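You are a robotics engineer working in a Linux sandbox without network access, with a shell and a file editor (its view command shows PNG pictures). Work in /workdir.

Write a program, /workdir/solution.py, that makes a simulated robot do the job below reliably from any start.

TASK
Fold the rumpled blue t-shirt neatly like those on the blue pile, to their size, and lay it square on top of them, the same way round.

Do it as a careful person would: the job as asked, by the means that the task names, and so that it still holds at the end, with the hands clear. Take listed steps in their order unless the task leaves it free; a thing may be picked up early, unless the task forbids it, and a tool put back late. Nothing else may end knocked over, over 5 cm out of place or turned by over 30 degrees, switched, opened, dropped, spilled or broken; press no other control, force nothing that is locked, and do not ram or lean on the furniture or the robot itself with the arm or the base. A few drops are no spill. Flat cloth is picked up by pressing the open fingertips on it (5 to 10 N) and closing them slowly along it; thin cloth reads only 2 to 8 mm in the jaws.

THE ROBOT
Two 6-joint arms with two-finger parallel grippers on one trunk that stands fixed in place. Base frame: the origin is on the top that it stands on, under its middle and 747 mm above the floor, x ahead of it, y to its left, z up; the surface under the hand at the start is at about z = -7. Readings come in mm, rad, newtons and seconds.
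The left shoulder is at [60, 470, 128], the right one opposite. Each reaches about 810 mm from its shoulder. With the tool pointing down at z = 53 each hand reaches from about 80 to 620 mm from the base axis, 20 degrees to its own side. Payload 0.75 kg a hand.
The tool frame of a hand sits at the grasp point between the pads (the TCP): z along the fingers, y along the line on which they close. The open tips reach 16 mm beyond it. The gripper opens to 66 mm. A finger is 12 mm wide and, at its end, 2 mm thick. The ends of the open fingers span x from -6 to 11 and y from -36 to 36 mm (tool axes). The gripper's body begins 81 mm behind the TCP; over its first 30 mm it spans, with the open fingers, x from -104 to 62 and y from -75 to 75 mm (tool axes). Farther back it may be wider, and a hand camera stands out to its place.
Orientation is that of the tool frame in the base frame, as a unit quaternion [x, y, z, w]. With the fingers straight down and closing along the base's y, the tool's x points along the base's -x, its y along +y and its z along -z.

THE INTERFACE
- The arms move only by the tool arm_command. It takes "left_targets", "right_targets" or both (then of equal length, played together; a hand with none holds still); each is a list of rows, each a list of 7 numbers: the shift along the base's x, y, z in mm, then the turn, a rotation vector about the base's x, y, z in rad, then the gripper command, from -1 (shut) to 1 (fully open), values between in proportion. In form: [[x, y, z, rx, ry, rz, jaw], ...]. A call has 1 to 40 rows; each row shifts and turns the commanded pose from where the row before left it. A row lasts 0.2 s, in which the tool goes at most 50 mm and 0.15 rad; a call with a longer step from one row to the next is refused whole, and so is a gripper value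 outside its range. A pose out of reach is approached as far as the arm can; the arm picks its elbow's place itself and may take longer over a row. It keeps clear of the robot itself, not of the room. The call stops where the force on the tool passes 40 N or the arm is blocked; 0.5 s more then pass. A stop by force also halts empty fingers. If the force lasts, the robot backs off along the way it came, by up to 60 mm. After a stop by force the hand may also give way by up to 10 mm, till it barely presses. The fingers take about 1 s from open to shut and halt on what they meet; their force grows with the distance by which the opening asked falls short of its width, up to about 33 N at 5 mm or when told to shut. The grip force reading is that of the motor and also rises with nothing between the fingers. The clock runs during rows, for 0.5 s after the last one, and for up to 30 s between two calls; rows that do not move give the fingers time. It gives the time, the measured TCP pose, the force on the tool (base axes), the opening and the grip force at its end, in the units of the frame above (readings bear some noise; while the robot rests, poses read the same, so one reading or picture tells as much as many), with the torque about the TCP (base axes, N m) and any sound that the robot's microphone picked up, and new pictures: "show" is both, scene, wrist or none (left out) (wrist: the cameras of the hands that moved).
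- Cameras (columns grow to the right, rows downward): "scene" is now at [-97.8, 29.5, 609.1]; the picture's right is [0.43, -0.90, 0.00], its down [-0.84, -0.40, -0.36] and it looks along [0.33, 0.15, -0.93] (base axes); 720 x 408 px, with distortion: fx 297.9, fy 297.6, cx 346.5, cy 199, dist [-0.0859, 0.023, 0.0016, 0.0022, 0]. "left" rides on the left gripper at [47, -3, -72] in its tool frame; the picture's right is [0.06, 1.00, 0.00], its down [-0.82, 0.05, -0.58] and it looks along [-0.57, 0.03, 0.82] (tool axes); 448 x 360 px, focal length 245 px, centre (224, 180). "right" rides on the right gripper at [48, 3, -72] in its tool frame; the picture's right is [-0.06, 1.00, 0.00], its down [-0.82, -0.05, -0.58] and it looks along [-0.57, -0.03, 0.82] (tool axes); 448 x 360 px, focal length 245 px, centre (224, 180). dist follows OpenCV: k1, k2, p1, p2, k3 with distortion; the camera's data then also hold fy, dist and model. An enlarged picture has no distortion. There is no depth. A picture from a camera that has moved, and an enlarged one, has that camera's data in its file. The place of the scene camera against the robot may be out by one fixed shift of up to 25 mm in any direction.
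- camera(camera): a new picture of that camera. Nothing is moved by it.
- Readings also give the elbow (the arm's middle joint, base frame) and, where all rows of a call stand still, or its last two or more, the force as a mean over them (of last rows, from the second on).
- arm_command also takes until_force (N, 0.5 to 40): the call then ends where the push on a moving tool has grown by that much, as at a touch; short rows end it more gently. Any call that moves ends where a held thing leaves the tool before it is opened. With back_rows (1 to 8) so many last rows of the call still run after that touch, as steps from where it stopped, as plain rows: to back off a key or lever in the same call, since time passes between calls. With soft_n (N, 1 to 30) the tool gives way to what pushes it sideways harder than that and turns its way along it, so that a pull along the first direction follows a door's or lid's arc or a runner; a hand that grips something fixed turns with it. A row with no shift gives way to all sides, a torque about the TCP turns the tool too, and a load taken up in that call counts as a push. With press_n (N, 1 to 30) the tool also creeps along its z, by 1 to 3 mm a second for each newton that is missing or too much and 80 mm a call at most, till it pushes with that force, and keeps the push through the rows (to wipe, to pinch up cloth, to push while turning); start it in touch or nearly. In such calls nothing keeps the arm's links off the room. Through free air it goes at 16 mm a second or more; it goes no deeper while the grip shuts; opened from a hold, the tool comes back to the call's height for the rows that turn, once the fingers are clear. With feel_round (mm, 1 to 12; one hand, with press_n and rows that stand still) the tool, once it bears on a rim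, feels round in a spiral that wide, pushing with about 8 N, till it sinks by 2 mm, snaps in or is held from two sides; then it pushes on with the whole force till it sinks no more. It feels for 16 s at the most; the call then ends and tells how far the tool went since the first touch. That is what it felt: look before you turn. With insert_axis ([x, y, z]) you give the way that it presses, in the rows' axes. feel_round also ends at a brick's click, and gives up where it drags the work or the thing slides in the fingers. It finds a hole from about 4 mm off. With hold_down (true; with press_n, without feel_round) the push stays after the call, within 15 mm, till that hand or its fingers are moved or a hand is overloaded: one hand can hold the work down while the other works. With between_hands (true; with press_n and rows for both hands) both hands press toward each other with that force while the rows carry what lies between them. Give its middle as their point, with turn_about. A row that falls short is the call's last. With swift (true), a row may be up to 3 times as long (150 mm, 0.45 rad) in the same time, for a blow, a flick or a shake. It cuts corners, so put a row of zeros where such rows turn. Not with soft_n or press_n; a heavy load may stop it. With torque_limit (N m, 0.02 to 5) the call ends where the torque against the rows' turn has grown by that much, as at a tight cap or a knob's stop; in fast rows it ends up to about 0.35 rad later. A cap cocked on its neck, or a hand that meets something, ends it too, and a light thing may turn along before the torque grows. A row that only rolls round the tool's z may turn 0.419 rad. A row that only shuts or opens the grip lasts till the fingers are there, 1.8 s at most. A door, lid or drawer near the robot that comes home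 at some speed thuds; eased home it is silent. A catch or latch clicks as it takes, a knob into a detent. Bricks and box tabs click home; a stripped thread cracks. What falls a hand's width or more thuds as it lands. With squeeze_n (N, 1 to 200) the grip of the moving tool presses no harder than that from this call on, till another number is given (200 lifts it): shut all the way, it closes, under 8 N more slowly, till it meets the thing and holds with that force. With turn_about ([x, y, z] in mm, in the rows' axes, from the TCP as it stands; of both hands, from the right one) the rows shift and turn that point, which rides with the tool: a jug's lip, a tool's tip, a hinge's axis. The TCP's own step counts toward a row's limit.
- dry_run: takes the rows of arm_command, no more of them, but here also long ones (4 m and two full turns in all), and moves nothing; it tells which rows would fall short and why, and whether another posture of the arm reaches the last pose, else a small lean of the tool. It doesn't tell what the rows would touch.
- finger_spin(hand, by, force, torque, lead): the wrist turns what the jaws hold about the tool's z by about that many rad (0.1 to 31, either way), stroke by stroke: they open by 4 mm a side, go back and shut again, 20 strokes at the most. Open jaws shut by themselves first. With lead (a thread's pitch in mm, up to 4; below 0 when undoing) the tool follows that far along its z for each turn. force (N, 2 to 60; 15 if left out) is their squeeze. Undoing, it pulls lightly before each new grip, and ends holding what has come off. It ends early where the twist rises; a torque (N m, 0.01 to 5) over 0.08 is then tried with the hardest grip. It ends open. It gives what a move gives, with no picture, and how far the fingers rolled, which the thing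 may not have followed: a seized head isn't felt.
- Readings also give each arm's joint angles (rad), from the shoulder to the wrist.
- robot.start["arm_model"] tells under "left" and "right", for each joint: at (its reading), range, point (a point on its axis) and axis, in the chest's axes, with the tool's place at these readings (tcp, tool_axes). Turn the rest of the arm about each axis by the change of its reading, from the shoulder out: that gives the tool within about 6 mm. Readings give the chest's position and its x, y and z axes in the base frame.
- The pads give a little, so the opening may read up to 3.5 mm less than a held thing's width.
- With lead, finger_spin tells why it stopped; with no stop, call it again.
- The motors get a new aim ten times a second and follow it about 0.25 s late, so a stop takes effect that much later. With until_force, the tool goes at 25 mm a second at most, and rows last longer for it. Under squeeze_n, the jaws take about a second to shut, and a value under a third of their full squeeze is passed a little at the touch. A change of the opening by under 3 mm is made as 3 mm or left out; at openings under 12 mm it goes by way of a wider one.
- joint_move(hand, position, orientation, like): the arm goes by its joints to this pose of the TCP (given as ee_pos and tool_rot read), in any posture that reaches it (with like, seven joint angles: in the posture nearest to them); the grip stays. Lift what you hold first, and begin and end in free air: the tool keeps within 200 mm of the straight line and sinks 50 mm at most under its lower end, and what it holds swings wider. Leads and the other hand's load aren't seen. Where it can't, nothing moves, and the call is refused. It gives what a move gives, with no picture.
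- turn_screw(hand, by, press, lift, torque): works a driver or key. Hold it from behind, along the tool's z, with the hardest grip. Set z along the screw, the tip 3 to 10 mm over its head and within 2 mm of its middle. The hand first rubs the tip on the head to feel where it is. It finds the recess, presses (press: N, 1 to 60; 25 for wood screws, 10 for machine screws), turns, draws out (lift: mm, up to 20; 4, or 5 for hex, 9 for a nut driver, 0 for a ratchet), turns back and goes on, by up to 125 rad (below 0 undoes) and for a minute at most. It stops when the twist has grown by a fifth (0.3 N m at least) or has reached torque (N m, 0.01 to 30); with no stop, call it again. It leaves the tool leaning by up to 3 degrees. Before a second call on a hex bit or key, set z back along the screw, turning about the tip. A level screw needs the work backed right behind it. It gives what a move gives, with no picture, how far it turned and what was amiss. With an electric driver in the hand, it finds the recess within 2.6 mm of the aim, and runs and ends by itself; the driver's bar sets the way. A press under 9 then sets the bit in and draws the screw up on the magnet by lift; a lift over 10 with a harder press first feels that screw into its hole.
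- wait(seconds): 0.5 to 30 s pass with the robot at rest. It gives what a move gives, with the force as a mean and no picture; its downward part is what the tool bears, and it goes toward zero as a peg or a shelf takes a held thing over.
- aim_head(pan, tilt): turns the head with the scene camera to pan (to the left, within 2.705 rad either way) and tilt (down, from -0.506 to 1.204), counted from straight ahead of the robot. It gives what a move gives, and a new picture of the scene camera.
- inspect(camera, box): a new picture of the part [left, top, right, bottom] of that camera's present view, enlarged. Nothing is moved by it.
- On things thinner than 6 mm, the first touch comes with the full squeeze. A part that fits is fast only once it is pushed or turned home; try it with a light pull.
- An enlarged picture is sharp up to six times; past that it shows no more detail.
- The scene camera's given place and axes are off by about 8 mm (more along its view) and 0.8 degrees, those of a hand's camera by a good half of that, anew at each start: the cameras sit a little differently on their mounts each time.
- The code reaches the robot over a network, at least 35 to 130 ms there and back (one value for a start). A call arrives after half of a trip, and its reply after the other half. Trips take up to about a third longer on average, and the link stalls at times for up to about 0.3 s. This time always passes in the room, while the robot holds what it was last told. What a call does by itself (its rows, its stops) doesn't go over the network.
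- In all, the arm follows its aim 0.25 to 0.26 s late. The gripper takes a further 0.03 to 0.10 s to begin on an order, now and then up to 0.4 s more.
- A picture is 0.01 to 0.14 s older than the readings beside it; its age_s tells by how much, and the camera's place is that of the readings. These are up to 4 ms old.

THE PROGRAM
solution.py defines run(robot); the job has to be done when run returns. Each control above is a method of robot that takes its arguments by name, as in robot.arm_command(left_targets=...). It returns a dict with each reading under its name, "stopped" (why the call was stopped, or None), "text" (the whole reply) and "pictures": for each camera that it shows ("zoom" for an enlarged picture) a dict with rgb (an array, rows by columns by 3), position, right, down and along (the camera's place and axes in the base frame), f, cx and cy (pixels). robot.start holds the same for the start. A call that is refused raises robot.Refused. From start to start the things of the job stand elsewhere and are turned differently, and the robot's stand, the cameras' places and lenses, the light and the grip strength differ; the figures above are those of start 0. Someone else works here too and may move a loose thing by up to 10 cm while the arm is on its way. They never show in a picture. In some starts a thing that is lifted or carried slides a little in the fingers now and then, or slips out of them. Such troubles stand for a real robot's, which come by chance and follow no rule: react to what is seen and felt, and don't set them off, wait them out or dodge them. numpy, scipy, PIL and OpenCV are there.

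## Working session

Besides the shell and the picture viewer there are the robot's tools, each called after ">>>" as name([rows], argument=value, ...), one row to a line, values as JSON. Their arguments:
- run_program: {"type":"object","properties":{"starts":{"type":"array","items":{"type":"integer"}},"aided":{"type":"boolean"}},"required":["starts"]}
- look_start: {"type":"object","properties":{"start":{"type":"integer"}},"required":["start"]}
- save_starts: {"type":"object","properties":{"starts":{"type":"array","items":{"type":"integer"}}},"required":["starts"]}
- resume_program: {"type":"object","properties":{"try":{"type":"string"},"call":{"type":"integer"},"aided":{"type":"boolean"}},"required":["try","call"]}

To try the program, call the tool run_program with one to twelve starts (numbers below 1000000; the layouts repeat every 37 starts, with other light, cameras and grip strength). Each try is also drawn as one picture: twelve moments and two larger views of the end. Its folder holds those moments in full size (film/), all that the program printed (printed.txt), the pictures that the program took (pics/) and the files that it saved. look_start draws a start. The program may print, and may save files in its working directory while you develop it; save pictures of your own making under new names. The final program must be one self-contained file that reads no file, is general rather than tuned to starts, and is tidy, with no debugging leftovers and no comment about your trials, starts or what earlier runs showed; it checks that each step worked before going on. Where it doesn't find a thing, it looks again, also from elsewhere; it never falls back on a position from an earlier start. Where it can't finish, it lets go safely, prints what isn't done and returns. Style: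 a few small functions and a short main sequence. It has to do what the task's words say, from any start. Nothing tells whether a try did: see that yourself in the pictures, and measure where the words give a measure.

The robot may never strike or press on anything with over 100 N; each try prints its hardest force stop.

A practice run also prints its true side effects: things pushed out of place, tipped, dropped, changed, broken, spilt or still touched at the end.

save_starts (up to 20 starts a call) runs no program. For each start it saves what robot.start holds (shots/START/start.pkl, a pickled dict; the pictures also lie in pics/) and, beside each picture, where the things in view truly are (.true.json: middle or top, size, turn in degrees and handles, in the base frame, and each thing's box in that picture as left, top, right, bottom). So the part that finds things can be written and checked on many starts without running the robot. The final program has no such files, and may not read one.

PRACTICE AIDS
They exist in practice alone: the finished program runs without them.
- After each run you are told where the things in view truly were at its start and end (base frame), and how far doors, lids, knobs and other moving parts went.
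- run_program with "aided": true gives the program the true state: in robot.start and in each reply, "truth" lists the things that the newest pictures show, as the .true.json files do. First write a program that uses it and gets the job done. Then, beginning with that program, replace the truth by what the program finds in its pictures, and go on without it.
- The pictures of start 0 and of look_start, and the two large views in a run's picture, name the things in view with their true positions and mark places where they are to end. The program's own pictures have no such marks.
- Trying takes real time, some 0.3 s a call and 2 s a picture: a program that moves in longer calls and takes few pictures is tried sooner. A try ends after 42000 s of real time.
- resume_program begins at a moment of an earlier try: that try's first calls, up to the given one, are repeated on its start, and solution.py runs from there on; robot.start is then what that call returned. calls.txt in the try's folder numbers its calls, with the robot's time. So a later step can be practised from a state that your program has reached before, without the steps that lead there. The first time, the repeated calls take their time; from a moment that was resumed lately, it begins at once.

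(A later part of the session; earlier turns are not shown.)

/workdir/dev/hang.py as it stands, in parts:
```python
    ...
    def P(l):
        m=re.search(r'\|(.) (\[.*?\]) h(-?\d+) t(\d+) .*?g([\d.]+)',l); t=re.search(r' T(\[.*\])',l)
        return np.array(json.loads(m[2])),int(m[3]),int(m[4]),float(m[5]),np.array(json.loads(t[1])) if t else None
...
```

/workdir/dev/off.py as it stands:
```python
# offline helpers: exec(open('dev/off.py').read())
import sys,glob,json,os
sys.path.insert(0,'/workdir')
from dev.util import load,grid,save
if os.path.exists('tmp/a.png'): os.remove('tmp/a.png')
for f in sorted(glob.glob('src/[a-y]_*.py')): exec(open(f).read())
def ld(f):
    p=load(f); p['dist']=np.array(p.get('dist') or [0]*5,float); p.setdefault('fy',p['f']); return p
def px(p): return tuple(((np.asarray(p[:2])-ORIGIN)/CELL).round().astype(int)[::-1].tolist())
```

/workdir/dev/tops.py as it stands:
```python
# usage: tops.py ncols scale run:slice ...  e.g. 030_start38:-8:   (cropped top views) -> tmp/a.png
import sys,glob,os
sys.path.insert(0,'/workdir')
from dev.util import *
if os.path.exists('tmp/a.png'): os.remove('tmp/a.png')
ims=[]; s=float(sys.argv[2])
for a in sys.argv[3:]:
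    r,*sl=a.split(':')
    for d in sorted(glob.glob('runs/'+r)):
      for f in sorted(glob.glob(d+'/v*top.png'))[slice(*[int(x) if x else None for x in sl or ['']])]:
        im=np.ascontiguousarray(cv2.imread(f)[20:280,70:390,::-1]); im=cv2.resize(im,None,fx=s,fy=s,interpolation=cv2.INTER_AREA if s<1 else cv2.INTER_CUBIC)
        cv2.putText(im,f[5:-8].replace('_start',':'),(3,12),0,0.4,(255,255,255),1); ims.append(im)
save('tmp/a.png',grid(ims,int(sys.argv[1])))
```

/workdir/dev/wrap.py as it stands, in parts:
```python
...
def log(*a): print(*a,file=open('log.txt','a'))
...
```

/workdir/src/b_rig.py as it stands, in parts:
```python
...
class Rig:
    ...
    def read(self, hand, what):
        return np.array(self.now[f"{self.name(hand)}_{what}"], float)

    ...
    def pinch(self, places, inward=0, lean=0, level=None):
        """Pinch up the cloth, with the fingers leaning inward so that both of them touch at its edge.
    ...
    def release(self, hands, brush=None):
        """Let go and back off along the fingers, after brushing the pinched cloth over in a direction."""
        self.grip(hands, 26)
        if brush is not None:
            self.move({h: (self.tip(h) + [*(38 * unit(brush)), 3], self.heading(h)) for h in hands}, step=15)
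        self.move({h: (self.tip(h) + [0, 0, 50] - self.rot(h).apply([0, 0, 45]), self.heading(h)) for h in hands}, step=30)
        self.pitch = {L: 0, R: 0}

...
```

View /workdir/tmp/a.png

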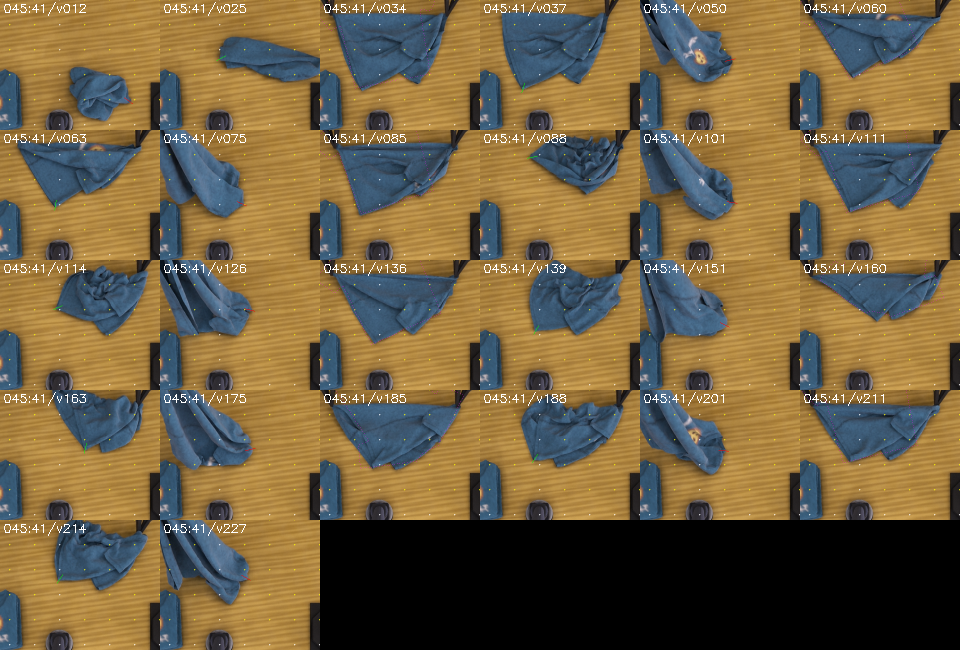

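```bash
cd /workdir; grep -n 'trail\.\(move\|grip\)\|pinch.grip' runs/045_start41/log.txt | sed -n 1,24p | cut -c1-170 | sed 's/^[0-9]*:[a-z_]*\.//'; python3 dev/tops.py 3 1.1 045_start41:25:75
```

```text
pinch.grip #17 t27.4 r96  |r [97,-272,-1] h146 t3 F[2,1,15] g2.9  T[[143,-139,-2],[110,-199,-2],[88,-235,1],[189,-70,-2],[123,-278,-2]]
trail.move #22 t37.4 r204  |r [243,66,514] h70 t80 F[-3,-10,-7] g2.6  T[[288,49,77],[238,86,113],[195,51,340],[213,47,244],[236,78,497]]
trail.grip #23 t38.8 r215  |r [244,67,514] h71 t80 F[-3,-10,-10] g2.6  T[[294,46,78],[243,84,113],[197,45,342],[214,43,245],[237,79,497]]
trail.move #24 t44.5 r271  |r [237,-419,38] h90 t1 F[1,1,6] g2.6  T[[274,-39,-1],[227,-29,7],[223,-298,-2],[228,-192,-2],[223,-409,29]]
pinch.grip #29 t53.0 r368  |l [266,-6,2] h-152 t3 F[-2,10,7] g1.1  T[[272,-39,-2],[223,-28,3],[223,-298,-2],[228,-193,-2],[223,-409,29]]
pinch.grip #42 t76.8 r551  |l [150,67,2] h-107 t3 F[2,0,10] g2.0  T[[233,124,-1],[318,136,1],[252,-171,22],[170,-166,6],[403,-266,7]]
trail.move #47 t87.4 r624  |l [243,-70,525] h-71 t82 F[-4,11,-11] g1.5  T[[241,-89,428],[236,-95,354],[312,-158,144],[228,-72,146],[241,-143,57]]
trail.grip #48 t88.8 r634  |l [243,-71,526] h-71 t82 F[-2,12,-11] g1.5  T[[240,-87,428],[234,-94,354],[307,-175,148],[238,-78,146],[230,-152,60]]
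trail.move #49 t91.7 r658  |l [238,117,348] h-72 t10 F[-6,10,-11] g1.3  T[[224,116,252],[213,107,176],[341,-73,4],[258,0,10],[235,-124,13]]
pinch.grip #55 t100.9 r730  |r [258,-118,-1] h13 t3 F[-1,0,16] g2.2  T[[216,128,252],[197,134,176],[345,-67,4],[257,0,10],[239,-119,15]]
pinch.grip #67 t123.5 r885  |l [202,14,1] h-100 t3 F[2,-2,14] g2.6  T[[351,124,2],[276,84,-1],[263,-178,0],[239,-116,3],[415,-308,17]]
trail.move #72 t134.3 r974  |l [242,-69,533] h-71 t82 F[-2,12,-11] g2.2  T[[254,-44,352],[240,-49,436],[244,-72,147],[335,-94,116],[268,-162,131]]
trail.grip #73 t135.8 r982  |l [241,-70,534] h-71 t82 F[-2,12,-11] g2.2  T[[247,-38,354],[236,-48,437],[239,-62,148],[329,-68,115],[273,-151,129]]
trail.move #74 t138.9 r1003  |l [240,117,346] h-72 t10 F[-5,7,-9] g2.2  T[[249,171,181],[231,160,258],[255,30,-1],[321,6,-2],[251,-91,16]]
pinch.grip #80 t149.1 r1081  |r [205,-84,0] h155 t3 F[-1,1,14] g2.9  T[[249,168,180],[231,160,256],[255,34,1],[321,9,-2],[230,-106,8]]
pinch.grip #93 t174.1 r1312  |l [392,26,1] h-169 t3 F[5,-10,13] g1.8  T[[465,-46,-1],[428,-110,14],[280,-199,44],[261,-189,-2],[416,-328,6]]
trail.move #98 t186.2 r1416  |l [247,-65,533] h-70 t78 F[-3,10,-12] g1.5  T[[224,-83,407],[206,-61,348],[300,-101,96],[200,-76,133],[264,-145,44]]
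trail.grip #99 t187.6 r1424  |l [247,-66,535] h-70 t79 F[-3,9,-8] g1.5  T[[224,-65,407],[220,-45,347],[298,-122,99],[217,-55,133],[243,-143,47]]
trail.move #100 t190.7 r1442  |l [238,114,344] h-72 t10 F[-6,10,-11] g1.5  T[[227,148,220],[244,160,155],[289,-108,-2],[216,-8,-2],[254,-130,0]]
pinch.grip #106 t199.8 r1512  |r [209,-126,-1] h-10 t3 F[0,2,15] g2.4  T[[226,148,220],[240,161,155],[293,-105,-2],[216,-8,-2],[240,-138,14]]
pinch.grip #118 t223.8 r1697  |l [307,6,2] h-158 t3 F[-2,4,11] g2.0  T[[436,-97,18],[403,-17,14],[203,-194,-2],[273,-239,7],[417,-304,4]]
trail.move #123 t235.6 r1808  |l [246,-66,529] h-70 t79 F[-3,12,-12] g1.8  T[[262,-90,348],[254,-99,412],[246,-111,143],[239,-23,98],[314,-94,114]]
trail.grip #124 t237.1 r1816  |l [246,-67,530] h-69 t79 F[-3,12,-12] g1.8  T[[256,-91,348],[245,-96,412],[235,-95,144],[271,-19,98],[304,-118,115]]
trail.move #125 t239.9 r1845  |l [238,115,346] h-72 t10 F[-5,6,-8] g1.8  T[[198,98,172],[209,93,229],[237,-30,11],[252,-8,-2],[308,-90,11]]
```

View /workdir/tmp/a.png

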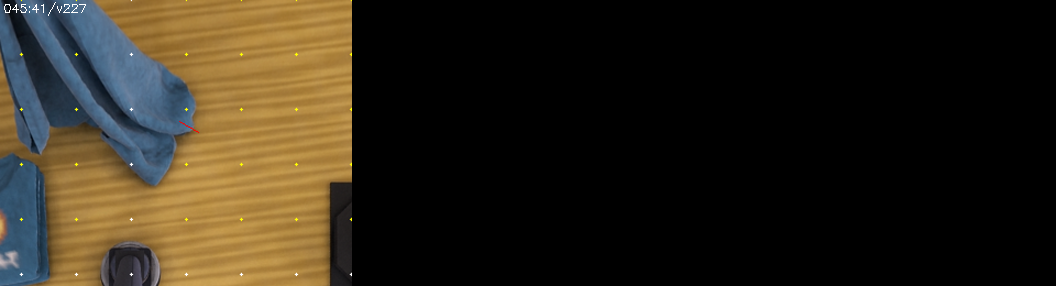

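```bash
cd /workdir; grep 'PILE MOVED' runs/*/log.txt | sed 's/runs.//; s/.log.txt:PILE MOVED//' | cut -c1-90 | head -50; sed -n '50,51p' runs/045_start60/calls.txt | cut -c1-200; echo; tail -22 runs/045_start43/log.txt | cut -c1-125; echo; tail -7 runs/045_start46/log.txt | cut -c1-220; grep -A1 -B2 stopped runs/045_start41/log.txt | cut -c1-260
```

```text
030_start40 99 pinch.press.move [ 3.  3.  0. -3.]
034_start37 142 pinch.press.move [-4. -1. -1. -4.]
034_start45 84 pinch.press.grip [ 0.  2. -3.  0.]
034_start45 85 fold_half.pinch.grip [ 0. -1.  3.  0.]
039_start39 126 stack.move [-1. -4.  0. -1.]
039_start45 93 take_tip.pinch.grip [ 0. -5.  0. -1.]
039_start46 36 pinch.press.move [ 0. -4.  0. -2.]
039_start46 55 open_out.lay_out.move [ 1.  7.  0. -3.]
039_start60 48 open_out.trail.move [-1. -5.  0. -2.]
045_start45 119 stack.release.grip [ 3. -1. -3.  1.]
045_start45 120 stack.release.move [0. 0. 3. 0.]
045_start46 31 open_out.lay_out.move [ 2.  6.  0. -2.]
045_start60 50 open_out.trail.move [-34. -27.   0. -20.]
045_start60 116 pinch.press.move [-1. -1.  4.  1.]
045_start60 117 pinch.press.settle [ -2. -27.  31.  -4.]
045_start60 118 pinch.press.grip [-24. -25. -19.  24.]
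045_start60 119 fold_half.pinch.grip [ 2.  0. -8. -3.]
045_start60 120 fold_half.pinch.shift [-2.  3. -2. -1.]
045_start60 121 fold_half.move [ 0.  7. -6. -3.]
50 93.9 s arm_command
51 94.0 s inspect

shirt 0.95 [284.  49. 181.] 5.8 down 77660.0
open_out.release.grip #85 t181.7 r1500  |l [343,32,6] h-87 t31 F[3,-4,8] g24.2 |r [356,-346,7] h93 t33 F[-12,0,15] g22.5  T[[
open_out.release.move #86 t183.4 r1510  |l [375,42,70] h-87 t1 F[12,-14,1] g25.8 |r [389,-347,83] h93 t0 F[9,3,-1] g25.8  T[[
open_out.park.move #87 t186.9 r1512  |l [305,474,257] h-45 t1 F[2,-1,-4] g25.8 |r [302,-479,243] h46 t1 F[2,0,-4] g25.8  T[[1
== fold_side
FOLDED turn 3.0 near,far,right,left [  63.  358. -402.   28.] size 295 430
pinch.press.move #89 t190.8 r1515  |l [132,19,50] h-86 t3 F[1,-1,3] g39.8 |r [53,-252,53] h92 t3 F[2,0,4] g39.8  T[[149,37,-3
pinch.press.settle #90 t192.2 r1518  |l [133,14,6] h-87 t2 F[0,-1,3] g39.8 |r [53,-252,6] h93 t3 F[-1,0,5] g39.8  T[[149,37,-
pinch.press.grip #91 t193.8 r1530  |l [133,13,-4] h-87 t2 F[-1,0,19] g39.8 |r [53,-252,-5] h93 t2 F[0,0,8] g39.8  T[[149,37,-
pinch.press.grip #92 t195.4 r1544  |l [133,13,-4] h-87 t2 F[0,0,9] g39.8 |r [53,-251,-6] h93 t2 F[0,-1,12] g39.8  T[[149,37,-
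fold_side.pinch.grip #93 t196.8 r1555  |l [138,14,-3] h-87 t3 F[1,2,9] g2.3 |r [54,-251,-6] h93 t2 F[0,-2,10] g0.0  T[[137,38
pinch.press.settle #94 t197.6 r1561  |r [54,-257,-1] h93 t9 F[1,-4,-3] g46.9  T[[137,38,-3],[295,28,1],[223,-284,8],[51,-262,
pinch.press.grip #95 t199.2 r1572  |r [53,-255,-3] h93 t9 F[0,-9,23] g47.6  T[[137,38,-3],[295,28,1],[223,-284,8],[49,-259,-4
fold_side.pinch.grip #96 t200.6 r1584  |r [54,-251,-4] h93 t9 F[0,0,14] g0.0  T[[137,38,-3],[295,28,1],[220,-284,8],[34,-256,
pinch.press.settle #97 t201.6 r1592  |r [54,-255,-2] h93 t5 F[0,7,-4] g56.1  T[[137,38,-3],[295,28,1],[220,-284,8],[68,-256,-
pinch.press.grip #98 t203.2 r1605  |r [54,-252,-3] h93 t5 F[0,0,18] g55.9  T[[137,38,-3],[295,28,1],[220,-284,8],[69,-257,-4]
fold_side.pinch.grip #99 t204.6 r1617  |r [54,-253,-6] h93 t5 F[1,1,4] g0.0  T[[137,38,-3],[295,28,1],[220,-284,8],[49,-256,-
pinch.press.settle #100 t205.9 r1627  |r [54,-259,-2] h93 t3 F[0,1,-7] g66.0  T[[137,38,-3],[295,28,1],[220,-284,8],[65,-262,
pinch.press.settle #101 t206.9 r1635  |r [54,-252,5] h93 t2 F[1,1,-7] g66.0  T[[137,38,-3],[295,28,1],[220,-284,8],[57,-257,-
pinch.press.grip #102 t208.5 r1648  |r [53,-245,2] h93 t2 F[0,1,5] g66.0  T[[137,38,-3],[295,28,1],[220,-284,8],[55,-256,-4],
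fold_side.pinch.grip #103 t210.1 r1660  |r [53,-245,0] h93 t2 F[-1,2,4] g0.0  T[[137,38,-3],[295,28,1],[220,-284,8],[52,-257,
SETBACK the fingers did not catch the cloth

SIGHT l [ 12. -40.]
SIGHT r [ 16. -40.]
fold_half.settle #183 t363.1 r3048  |l [392,-203,33] h-0 t53 F[-2,4,2] g3.8 |r [253,-201,32] h-0 t30 F[2,9,-2] g2.0  T[[336,-206,42],[249,-194,14],[355,-193,12],[249,-171,5],[302,-270,2]]
fold_half.release.grip #184 t364.2 r3056  |l [392,-203,31] h-0 t53 F[-6,11,2] g25.7 |r [254,-201,32] h-1 t30 F[3,7,-5] g25.9  T[[336,-234,29],[251,-193,15],[355,-190,13],[249,-171,5],[304,-270,2]]
fold_half.release.move #185 t365.6 r3067  |l [399,-241,50] h-3 t72 F[-2,10,14] g25.7 |r [254,-237,35] h-0 t30 F[2,9,-3] g25.9  T[[329,-274,16],[246,-222,15],[350,-221,14],[245,-199,5],[297,-299,2]]
fold_half.release.move #186 t367.0 r3083  |l [363,-208,62] h-1 t53 F[-1,0,-5] g25.7 |r [232,-241,120] h-1 t30 F[2,1,-7] g25.9  T[[327,-266,16],[244,-220,16],[347,-214,14],[241,-197,5],[297,-297,2]]
SETBACK an arm did not get to its place
take_tip.pinch.shift #81 t149.9 r1089  |r [201,-95,11] h155 t0 F[0,-1,-7] g2.4  T[[248,166,180],[231,159,256],[251,35,1],[321,9,-2],[225,-117,20]]
open_out.lay_out.move #82 t154.6 r1124  |l [72,167,298] h-90 t1 F[0,-27,8] g2.2 |r [56,-279,318] h91 t3 F[-1,24,5] g2.4  T[[66,119,159],[62,138,213],[8,-182,155],[95,-158,102],[53,-296,309]]
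open_out.lay_out.move #83 t157.2 r1147 stopped in row 7 (right hand): the force on the tool passed its limit at 40 N (t |l [67,169,273] h-90 t2 F[0,-14,-3] g2.2 |r [48,-294,274] h90 t2 F[3,15,-6] g2.4  T[[74,113,130],[64,135,189],[7,-178,118],[108,-162,68],[47
open_out.lay_out.move #84 t161.7 r1188  |l [414,168,9] h-91 t26 F[-13,-6,-1] g2.2 |r [419,-286,8] h92 t31 F[-12,10,1] g2.4  T[[276,118,-1],[330,134,2],[263,-170,41],[252,-162,-2],[413,-304,2]]
```

```bash
cd /workdir; python3 dev/tops.py 4 0.8 045_start60:2:6 045_start43:5:7 045_start46:-4:99; cat dev/tops.py
```

```text
# usage: tops.py ncols scale run:slice ...  e.g. 030_start38:-8:   (cropped top views) -> tmp/a.png
import sys,glob,os
sys.path.insert(0,'/workdir')
from dev.util import *
if os.path.exists('tmp/a.png'): os.remove('tmp/a.png')
ims=[]; s=float(sys.argv[2])
for a in sys.argv[3:]:
    r,*sl=a.split(':')
    for d in sorted(glob.glob('runs/'+r)):
      for f in sorted(glob.glob(d+'/v*top.png'))[slice(*[int(x) if x else None for x in sl or ['']])]:
        im=np.ascontiguousarray(cv2.imread(f)[20:280,70:390,::-1]); im=cv2.resize(im,None,fx=s,fy=s,interpolation=cv2.INTER_AREA if s<1 else cv2.INTER_CUBIC)
        cv2.putText(im,f[5:-8].replace('_start',':'),(3,12),0,0.4,(255,255,255),1); ims.append(im)
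save('tmp/a.png',grid(ims,int(sys.argv[1])))
```

View /workdir/tmp/a.png

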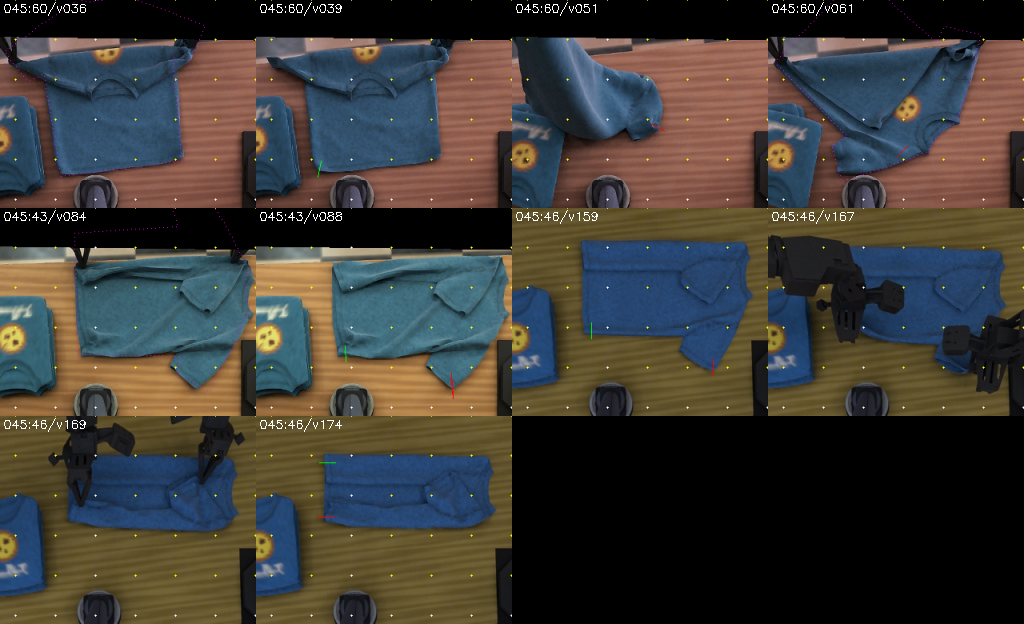

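```bash
cd /workdir; cat > dev/nips.py <<'E'
# usage: nips.py 'NNN_*' : gap readings of all pinches by step
import sys,glob,re
for d in sorted(sum([glob.glob('runs/'+a) for a in sys.argv[1:]],[])):
    o=[]
    for l in open(d+'/log.txt'):
        m=re.match(r'(\w+)\.pinch\.grip #(\d+)',l)
        if m: o.append({'take_tip':'T','open_out':'O','fold_side':'S','fold_half':'H','stack':'K'}.get(m[1],m[1])+'/'.join(re.findall(r' g([\d.]+)',l)))
    print(d[5:].replace('_start',':'),' '.join(o))
E
python3 dev/nips.py '045_*'; for s in 39 45 46; do echo $s; sed -n '/== fold_half/,/== stack/p' runs/045_start$s/log.txt | grep -v 'press\.' | sed 's/ t[0-9.]* r[0-9]* / /; s/ F\[[-0-9,]*\]//g; s/^[a-z_]*\.//' | cut -c1-200 | head -11; done; grep '#9[23] ' runs/045_start43/log.txt | sed 's/.* T/T/'
```

```text
045:39 T3.0 T3.7 O3.9 O3.5/4.2 O4.2/4.0 S2.5/2.3 H4.0/3.5 K5.4/6.2
045:41 T2.9 T1.1 T2.0 T2.2 T2.6 T2.9 T1.8 T2.4 T2.0 T3.1 T2.2 T2.9 T1.5 T2.2 T2.6 T3.1 T2.4 T3.7
045:42 T3.1 T4.1 O3.8 O3.4/3.6 O3.6/3.6 S1.9/1.7 H4.3/4.3 K7.7/7.2
045:43 T0.0 T0.0 T0.0 T1.6 T2.8 O3.5 O3.7/0.0 O3.0 O3.2/3.9 S2.3/0.0 S0.0 S0.0 S0.0
045:45 T7.2 T2.8 O3.6 O4.8/4.0 O3.2/3.2 S3.2/2.4 H3.2/3.2 K6.0/7.2
045:46 T2.9 T2.5 T3.2 T2.5 O3.4 T3.1 T2.3 T2.0 T2.3 O3.8 O3.8/3.6 O4.0/3.8 S3.1/2.2 H4.0/2.0
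045:58 T3.2 T2.9 O4.3 O4.3/4.3 O3.6/4.0 S2.5/2.2 H3.2/3.2 K5.8/6.8
045:60 T3.7 T2.2 T2.8 T2.5 O4.0 O4.3/3.7 O4.3/4.3 S2.2/2.5 H3.7/4.0 K6.2/5.9
39
== fold_half
FOLDED turn -1.0 near,far,right,left [ 207.  377. -360.   69.] size 171 429
pinch.grip #94  |l [363,61,-4] h-1 t4 g4.0 |r [234,58,-2] h-1 t31 g3.5  T[[263,67,21],[329,68,22],[220,-245,3],[320,-257,13],[284,-341,-5]]
pinch.shift #95  |l [358,67,4] h-1 t3 g3.8 |r [232,52,5] h-1 t31 g3.4  T[[260,62,24],[325,72,30],[222,-242,3],[323,-252,13],[288,-336,-5]]
move #96  |l [358,-108,54] h-2 t25 g3.8 |r [225,-104,54] h-1 t36 g3.3  T[[261,-112,64],[316,-107,71],[216,-94,3],[314,-110,12],[276,-192,-5]]
SIGHT l [ -6. -22.]
SIGHT r [-20. -30.]
settle #99  |l [343,-152,25] h-1 t31 g3.8 |r [208,-156,23] h-1 t30 g3.3  T[[244,-165,32],[300,-150,43],[213,-104,0],[310,-121,9],[275,-199,-5]]
release.grip #100  |l [343,-152,24] h-1 t31 g25.8 |r [207,-157,22] h-1 t30 g26.3  T[[243,-183,1],[296,-182,24],[213,-104,1],[311,-121,9],[275,-199,-5]]
release.move #101  |l [342,-187,23] h-0 t41 g25.8 |r [205,-194,26] h-1 t30 g26.3  T[[243,-183,0],[301,-199,2],[213,-104,1],[311,-121,9],[274,-199,-5]]
release.move #102  |l [325,-169,87] h-0 t37 g25.8 |r [184,-196,111] h-1 t30 g26.3  T[[243,-183,0],[301,-199,2],[213,-104,1],[311,-121,9],[274,-199,-5]]
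45
== fold_half
FOLDED turn 9.5 near,far,right,left [ 193.  352. -454.  -31.] size 159 423
pinch.grip #94  |l [337,15,-3] h10 t5 g3.2 |r [215,10,-4] h10 t31 g3.2  T[[232,11,10],[294,19,6],[243,-303,0],[319,-275,13],[312,-386,-3]]
pinch.shift #95  |l [331,26,2] h10 t2 g2.8 |r [211,2,2] h10 t30 g3.2  T[[229,3,15],[289,22,12],[245,-301,0],[320,-272,13],[315,-382,-3]]
move #96  |l [367,-136,53] h9 t35 g2.8 |r [239,-140,59] h9 t42 g2.8  T[[255,-137,75],[360,-151,36],[210,-155,-1],[287,-133,12],[271,-243,-3]]
SIGHT l [-10. -24.]
SIGHT r [-38. -32.]
settle #99  |l [349,-187,20] h10 t40 g2.8 |r [225,-199,19] h10 t30 g3.2  T[[243,-198,31],[340,-203,11],[206,-174,-3],[279,-161,9],[270,-260,-3]]
release.grip #100  |l [350,-189,20] h10 t41 g26.0 |r [225,-200,18] h10 t30 g26.0  T[[241,-207,33],[339,-205,9],[206,-174,-2],[279,-160,9],[270,-260,-3]]
release.move #101  |l [355,-227,21] h10 t54 g26.0 |r [230,-238,24] h10 t30 g26.0  T[[243,-226,13],[337,-209,0],[205,-174,-2],[279,-161,10],[270,-260,-3]]
release.move #102  |l [350,-192,74] h10 t45 g26.0 |r [209,-247,108] h10 t30 g26.0  T[[244,-225,13],[337,-204,2],[206,-174,-1],[279,-159,10],[271,-260,-3]]
46
== fold_half
FOLDED turn -0.5 near,far,right,left [ 223.  396. -352.   66.] size 173 418
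pinch.grip #178  |l [382,53,5] h-1 t6 g4.0 |r [248,65,8] h-1 t30 g2.0  T[[334,75,13],[282,74,14],[348,-249,17],[242,-247,5],[310,-337,2]]
pinch.shift #179  |l [376,62,10] h-1 t3 g3.8 |r [246,60,17] h-1 t30 g2.0  T[[327,82,16],[275,73,15],[349,-247,17],[243,-246,5],[313,-335,2]]
move #180  |l [382,-144,59] h-1 t34 g3.8 |r [244,-135,59] h-1 t30 g2.0  T[[330,-139,66],[243,-143,33],[351,-166,17],[247,-155,5],[307,-251,2]]
SIGHT l [ 12. -40.]
SIGHT r [ 16. -40.]
settle #183  |l [392,-203,33] h-0 t53 g3.8 |r [253,-201,32] h-0 t30 g2.0  T[[336,-206,42],[249,-194,14],[355,-193,12],[249,-171,5],[302,-270,2]]
release.grip #184  |l [392,-203,31] h-0 t53 g25.7 |r [254,-201,32] h-1 t30 g25.9  T[[336,-234,29],[251,-193,15],[355,-190,13],[249,-171,5],[304,-270,2]]
release.move #185  |l [399,-241,50] h-3 t72 g25.7 |r [254,-237,35] h-0 t30 g25.9  T[[329,-274,16],[246,-222,15],[350,-221,14],[245,-199,5],[297,-299,2]]
release.move #186  |l [363,-208,62] h-1 t53 g25.7 |r [232,-241,120] h-1 t30 g25.9  T[[327,-266,16],[244,-220,16],[347,-214,14],[241,-197,5],[297,-297,2]]
T[[149,37,-4],[303,30,1],[231,-287,8],[60,-254,-5],[266,-377,-3]]
T[[137,38,-3],[295,28,1],[223,-284,8],[40,-253,-5],[258,-374,-3]]
```

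```bash
cd /workdir; python3 dev/end.py 300 -8,-5,-4 045_start39 045_start42 045_start45 045_start58; python3 - <<'E'
import cv2
im=cv2.imread('/workdir/tmp/a.png'); print(im.shape)
E
```

```text
(1200, 900, 3)
```

View /workdir/tmp/a.png

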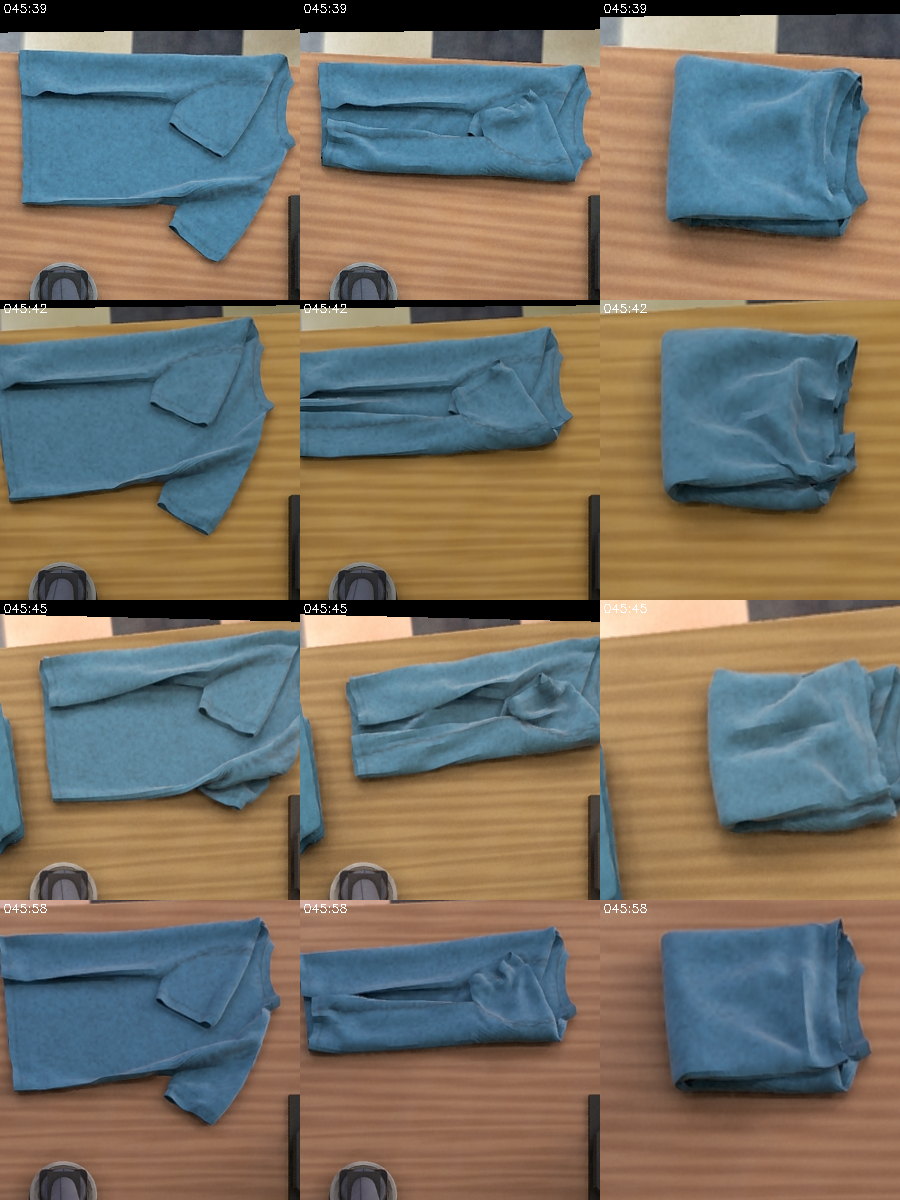

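```bash
cd /workdir; cat dev/place.py; cat > dev/flare.py <<'E'
# usage: flare.py 'NNN_*' : hem corners / upper ends / neck in the hands' frame during stack (across: + toward R; normal; below)
import sys,glob,re,numpy as np
for d in sorted(sum([glob.glob('runs/'+a) for a in sys.argv[1:]],[])):
    s=open(d+'/log.txt').read()
    if '== stack' not in s: continue
    print(d[5:])
    for l in s.split('== stack')[-1].split('\n'):
        if not re.match(r'stack\.(pinch.grip|move|settle|release.move|[a-z_]*\.move)',l) or '|r' not in l or 'park' in l: continue
        a,b=[np.array(eval(x)) for x in re.findall(r'\|[lr] (\[[-\d,]*\])',l)]; T=np.array(eval(l.split(' T')[-1]))
        u=(b-a)[:2]/np.linalg.norm((b-a)[:2]); M=np.array([[*u,0],[u[1],-u[0],0],[0,0,-1]]); P=((T-(a+b)/2)@M.T).round().astype(int)
        print('  ',((a+b)//2).tolist(),str(P.tolist()).replace(' ',''))
E
python3 dev/flare.py 045_start39 045_start42 045_start45 045_start58 045_start60
```

```text
# final placement in the true pile frame: place.py 'NNN_*' ...
exec(open('dev/off.py').read())
import pickle,re
def piletruth(n):
    for f in sorted(glob.glob('shots/*/pics/*scene.true.json')):
        if int(f.split('/')[1])%37==n%37:
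            j=json.load(open(f)); j=j if isinstance(j,list) else j.get('things',j)
            t=[t for t in j if 'folded' in t['name'] and 'own_corners' not in t]
            if t:
                t=max(t,key=lambda t:t['centre'][2])
                if t['centre'][2]>38: return t
for d in sorted(sum([glob.glob('runs/'+a) for a in sys.argv[1:]],[])):
    s=open(d+'/log.txt').read()
    if '== stack' not in s: continue
    st=pickle.load(open(d+'/state.pkl','rb')); P=st['pile']; mid,col=P['middle'],P['collar']; err=''
    m=re.findall(r'TRUEPILE (.*)',s); t=eval(m[-1]) if m else piletruth(int(d.split('start')[1]))
    if t: c=np.array(t['centre'][:2])*st['mirror'][:2]; err=turned(mid-c,-col).round(); mid=c
    ls=[l for l in s[s.rindex('== stack'):].split('\n') if ' T[' in l]
    def pts(l): return turned(np.array(eval(l[l.index(' T[')+2:]))[:,:2]-mid,-col).round().astype(int)
    def hands(l): 
        a=np.array([eval(x) for x in re.findall(r'\|[lr] (\[.*?\])',l)]); return np.c_[turned(a[:,:2]-mid,-col),a[:,2]-P['top']].round().astype(int)
    mv=[l for l in ls if re.match(r'stack\.(move|settle)',l) and '|l' in l and '|r' in l]
    if len(mv)<4: continue
    e=pts(ls[-1]); a=mv[2]
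    print(d[5:].replace('_start',':'),'err',err,'hang',hands(a).tolist(),'neck',pts(a)[4],'| end',hands(mv[-1])[:,:2].tolist(),'hem',e[:2].tolist(),'neck',e[4])
045_start39
   [293, -1, -1] [[41,-168,-1],[-28,-183,-3],[70,-101,-2],[-28,-107,-9],[0,-190,4]]
   [53, 240, 307] [[78,-5,200],[-53,5,180],[30,25,134],[-16,24,159],[-44,54,199]]
   [48, 247, 262] [[104,-16,186],[-42,-5,190],[52,4,130],[3,-1,157],[-11,27,208]]
   [49, 245, 216] [[105,-25,190],[-49,0,182],[43,15,132],[4,9,164],[-26,38,202]]
   [208, 239, 125] [[100,136,97],[-64,144,75],[44,107,50],[3,137,63],[-31,158,98]]
   [249, 236, 82] [[118,164,40],[-55,175,28],[50,126,10],[12,161,14],[-17,188,42]]
   [277, 237, 74] [[125,170,28],[-55,181,14],[53,128,3],[14,166,7],[-15,202,17]]
   [311, 220, 132] [[117,199,88],[-63,217,74],[44,159,62],[6,199,68],[-19,235,76]]
045_start42
   [317, 6, 0] [[53,-188,0],[-30,-184,-2],[74,-94,-2],[-23,-101,-6],[17,-185,8]]
   [75, 242, 304] [[53,-21,190],[-48,-16,174],[50,12,133],[-19,-8,113],[11,26,197]]
   [66, 244, 259] [[73,-26,183],[-39,-24,178],[62,5,128],[-9,-16,113],[28,15,195]]
   [68, 242, 215] [[72,-25,168],[-44,-21,164],[54,5,128],[-9,-17,112],[20,10,196]]
   [226, 253, 124] [[76,139,73],[-60,126,71],[47,95,47],[-12,73,66],[15,159,80]]
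   [266, 257, 79] [[94,164,22],[-53,164,24],[59,119,8],[-4,110,20],[31,186,22]]
   [295, 260, 70] [[97,170,10],[-56,163,13],[60,119,1],[-3,115,10],[29,188,9]]
   [332, 245, 127] [[86,202,68],[-68,202,70],[47,154,60],[-17,151,67],[15,222,69]]
045_start45
   [277, -49, -1] [[50,-155,-18],[-52,-148,-4],[78,-110,0],[4,-98,-12],[18,-200,2]]
   [45, 150, 303] [[88,-28,170],[-54,-16,167],[39,29,162],[13,-11,134],[3,35,226]]
   [41, 154, 252] [[93,-40,168],[-58,-24,168],[39,19,160],[20,-19,134],[5,26,226]]
   [42, 151, 218] [[96,-40,166],[-57,-17,170],[44,22,160],[24,-17,132],[9,24,224]]
   [199, 170, 138] [[107,94,100],[-66,125,84],[52,127,76],[21,90,72],[17,169,134]]
   [240, 176, 83] [[110,132,42],[-67,156,25],[55,151,16],[23,123,16],[22,201,56]]
   [268, 180, 73] [[116,147,24],[-65,164,14],[56,151,6],[23,129,4],[27,216,24]]
   [306, 168, 134] [[99,180,88],[-82,199,76],[42,185,66],[7,164,66],[14,248,84]]
045_start58
   [324, 4, 3] [[36,-161,-5],[-16,-178,-7],[80,-97,-5],[-22,-114,-11],[21,-196,4]]
   [106, 294, 308] [[25,-15,178],[-49,-32,174],[24,26,150],[-24,4,155],[-11,36,213]]
   [100, 297, 251] [[27,-9,184],[-56,-27,170],[16,25,148],[-26,-6,158],[-25,30,208]]
   [100, 291, 230] [[64,-16,170],[-49,-30,168],[51,16,144],[13,-20,156],[26,25,212]]
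   [258, 307, 133] [[61,130,66],[-49,125,73],[43,130,60],[6,104,72],[11,152,116]]
   [300, 310, 86] [[60,152,10],[-53,152,26],[39,149,10],[2,139,26],[11,189,50]]
   [327, 313, 77] [[78,144,0],[-39,160,16],[54,143,2],[19,141,16],[31,199,16]]
   [331, 313, 77] [[74,146,0],[-47,159,16],[50,144,2],[14,142,16],[26,198,16]]
   [356, 291, 127] [[71,166,52],[-50,190,67],[45,164,55],[9,166,66],[28,222,66]]
045_start60
   [259, -8, 2] [[-53,169,2],[28,169,-8],[-74,104,-3],[15,82,-8],[-36,188,6]]
   [189, 200, 299] [[-50,18,171],[42,31,163],[-26,-4,130],[22,15,119],[-9,-30,197]]
   [184, 207, 259] [[-40,25,176],[62,32,156],[-17,-10,128],[25,0,126],[12,-22,196]]
   [186, 204, 215] [[-45,20,168],[56,22,162],[-25,-7,130],[16,10,126],[-2,-13,178]]
   [25, 193, 132] [[-45,-128,81],[72,-120,74],[-27,-108,59],[22,-83,71],[-1,-166,91]]
   [-10, 191, 79] [[-48,-161,28],[75,-144,22],[-27,-134,8],[21,-117,18],[4,-190,36]]
   [-43, 189, 71] [[-48,-170,11],[79,-142,10],[-26,-135,-3],[26,-121,7],[6,-198,8]]
   [-51, 198, 141] [[5,-183,85],[123,-126,83],[19,-145,71],[66,-119,79],[66,-196,83]]
```

```bash
cd /workdir; python3 - <<'E'
import cv2,numpy as np
ims=[]
for s in (39,45):
    im=cv2.imread(f'/workdir/runs/045_start{s}/film.png'); print(im.shape); ims.append(im[im.shape[0]//2:])
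im=np.vstack(ims); f=1300/im.shape[1]
cv2.imwrite('/workdir/tmp/a.png',cv2.resize(im,None,fx=f,fy=f,interpolation=cv2.INTER_AREA))
E
```

```text
(1000, 1280, 3)
(1000, 1280, 3)
```

View /workdir/tmp/a.png

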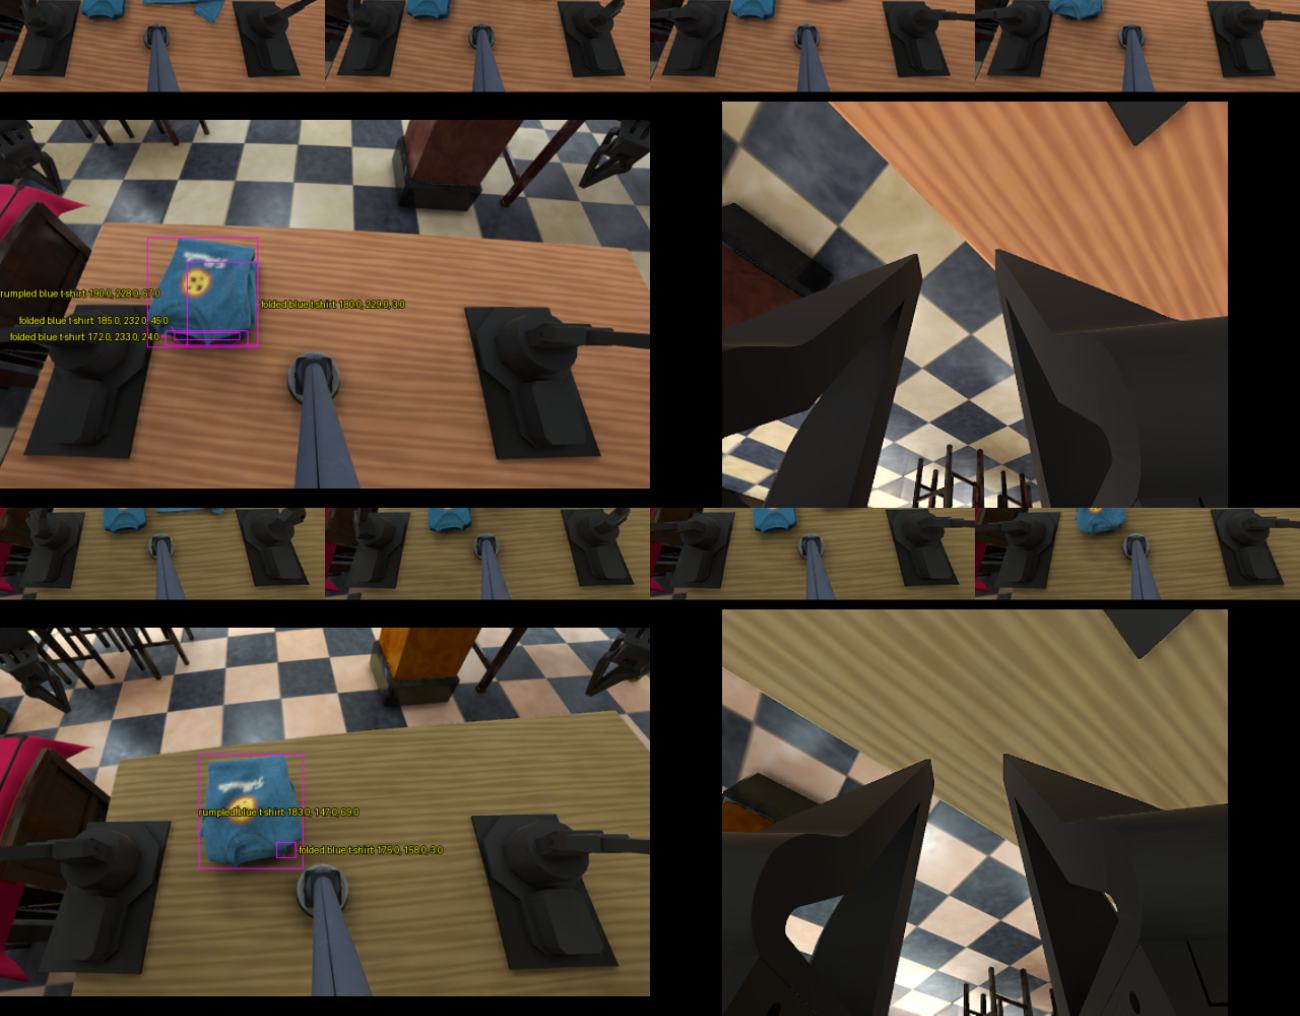

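```bash
cd /workdir; mkdir -p dev/v6; cp src/* dev/v6/; ls dev/v5; sed -n '/^def fold_half/,$p' dev/v5/e_fold.py; sed -n '/^def stack/,/^# ====/p' runs/038_start58/solution.py | head -40; grep -l '== stack' runs/03[678]_*/log.txt | tr '\n' ' '
```

```text
a_vision.py
b_rig.py
c_survey.py
c_z_pattern.py
d_unfold.py
e_fold.py
def fold_half(rig):
    """Draw the strip within reach of both hands, fold its hem up and take it together with the shoulders.

    Gives the angle through which it then has to swing to lie like the pile.
    """
    pile = rig.pile = Pile(rig, rig.pile.top)
    strip = Folded(rig, 10)
    swing = wrap(pile.collar - strip.turn - 90)
    far, near = HANDS if swing > 0 else HANDS[::-1]
    hem, shoulders = strip.corners(1, far, 3), strip.corners(-1, far, 28)
    upper = np.mean(hem - shoulders, axis=0)[1] / 2
    draw = max(min(pile.side + 30, 150) - strip.place(strip.near, strip.left - upper)[1], 0)
    rig.pitch[near] = 35
    grips = strip.grips(rig, hem)
    rig.pinch(grips)
    rig.move(carried(grips, strip.place(0, -50), rig.table + 120),
             carried(grips, strip.place(0, draw - 120), rig.table + 190), step=25)
    grips = strip.grips(rig, shoulders + [0, draw], SCOOP)
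    rig.move(*[carried(grips, strip.place(-10, back), rig.table + z)
               for back, z in ((upper, 165), (0.5 * upper, 115), (35, 45))], step=25)
    shifts = {near: strip.sighted(rig, near, [0, draw], 45)}
    shifts[far] = strip.sighted(rig, far, shifts[near], 30)
    grips = strip.grips(rig, shoulders + [shifts[h] for h in HANDS], SCOOP)
    rig.settle({h: ([*point, rig.table + 28], heading, SCOOP, True) for h, (point, heading) in grips.items()})
    rig.grip(HANDS, 40)
    rig.scoop(grips)
    return swing


def stack(rig, swing):
    """Lift the folded shirt by its hem and shoulders, and lay it over onto the pile, fold first."""
    pile = rig.pile
    grips = {h: (rig.tip(h)[:2], rig.heading(h)) for h in HANDS}
    middle = (grips[L][0] + grips[R][0]) / 2
    clear = middle + 80 * unit(pile.collar - swing)

    def stage(place, z, part=1):
        points = {h: place + turned(grips[h][0] - middle, part * swing) for h in HANDS}
        arm = points[R] - SHOULDER[R][:2]
        beyond = arm * max(1 - (765 - 0.8 * max(z - 175, 0)) / length(arm), 0)
        return {h: ([*(p - beyond), pile.top + z], eased(h, p, grips[h][1] + part * swing)) for h, p in points.items()}

    def over(back, z):
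        return stage(pile.middle + (pile.length / 2 - 52 - back) * unit(pile.collar), z)
    rig.move(stage(clear, 80, 0), stage(clear, 200, 0), stage([230, 100], 230, 0.6), over(190, 215), step=30)
    rig.move(over(190, 190), step=12)
    rig.move(over(190, 160), step=15)
    pile.offset(rig)
    rig.move(over(130, 145), over(82, 112), over(43, 68), step=20)
    pile.offset(rig)
    rig.move(over(15, 32), step=15)
    rig.move(over(0, 16), step=8)
    pile.offset(rig)
    rig.release(HANDS, pile.collar)
    rig.park()
def stack(rig, shirt):
    """Lift the folded shirt by its hem and shoulders, and lay it over onto the pile, fold first."""
    pile = rig.pile = Pile(rig, rig.pile.top)
    swing = wrap(pile.collar - shirt.turn - 90)
    far, near = HANDS if swing > 0 else HANDS[::-1]
    grips = shirt.end_grips(rig, -1, far, BITE - 25, 22)
    rig.pitch = {near: 30, far: 10}
    rig.pinch(grips, shirt.turn + 90, 4)
    half = turned(grips[far][0] - grips[near][0], -shirt.turn) / 2
    clear = (grips[L][0] + grips[R][0]) / 2 + shirt.place(0, 80)

    def stage(place, z, part=1):
        across = turned(half, shirt.turn + part * swing)
        return {h: ([*point, pile.top + z], eased(h, point, grips[h][1] + part * swing))
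                for h, point in ((far, place + across), (near, place - across))}

    def over(back, z):
        return stage(pile.middle + (pile.length / 2 - 15 - BITE - back) * unit(pile.collar), z)
    rig.move(stage(clear, 80, 0), step=25)
    rig.move(stage(clear, 200, 0), stage([230, 100], 235, 0.6), over(195, 225), step=30)
    rig.move(over(195, 195), step=12)
    rig.move(over(195, 165), step=15)
    rig.move(over(135, 150), over(85, 115), over(45, 70), step=20)
    rig.move(over(15, 32), step=15)
    rig.move(over(0, 16), step=8)
    pile.offset(rig)
    rig.release(HANDS, pile.collar)
    rig.park()


# ================================================================ DEV ONLY
runs/036_start41/log.txt runs/036_start45/log.txt runs/036_start58/log.txt runs/038_start39/log.txt runs/038_start45/log.txt runs/038_start46/log.txt runs/038_start58/log.txt runs/038_start60/log.txt 
```

```bash
cd /workdir; python3 dev/end.py 200 -4,-1 '036_*' '037_*' '038_*' '04[0-3]_*'; for f in $(grep -l '== stack' runs/03[678]_*/log.txt); do echo $f $(sed -n '/== stack/,$p' $f | grep -m1 'shift' | grep -o ' g[0-9.]*'); done
```

```text
runs/036_start41/log.txt
runs/036_start45/log.txt g4.4 g3.2
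runs/036_start58/log.txt g6.8 g3.2
runs/038_start39/log.txt
runs/038_start45/log.txt g6.8 g4.0
runs/038_start46/log.txt
runs/038_start58/log.txt g6.1 g4.3
runs/038_start60/log.txt
```

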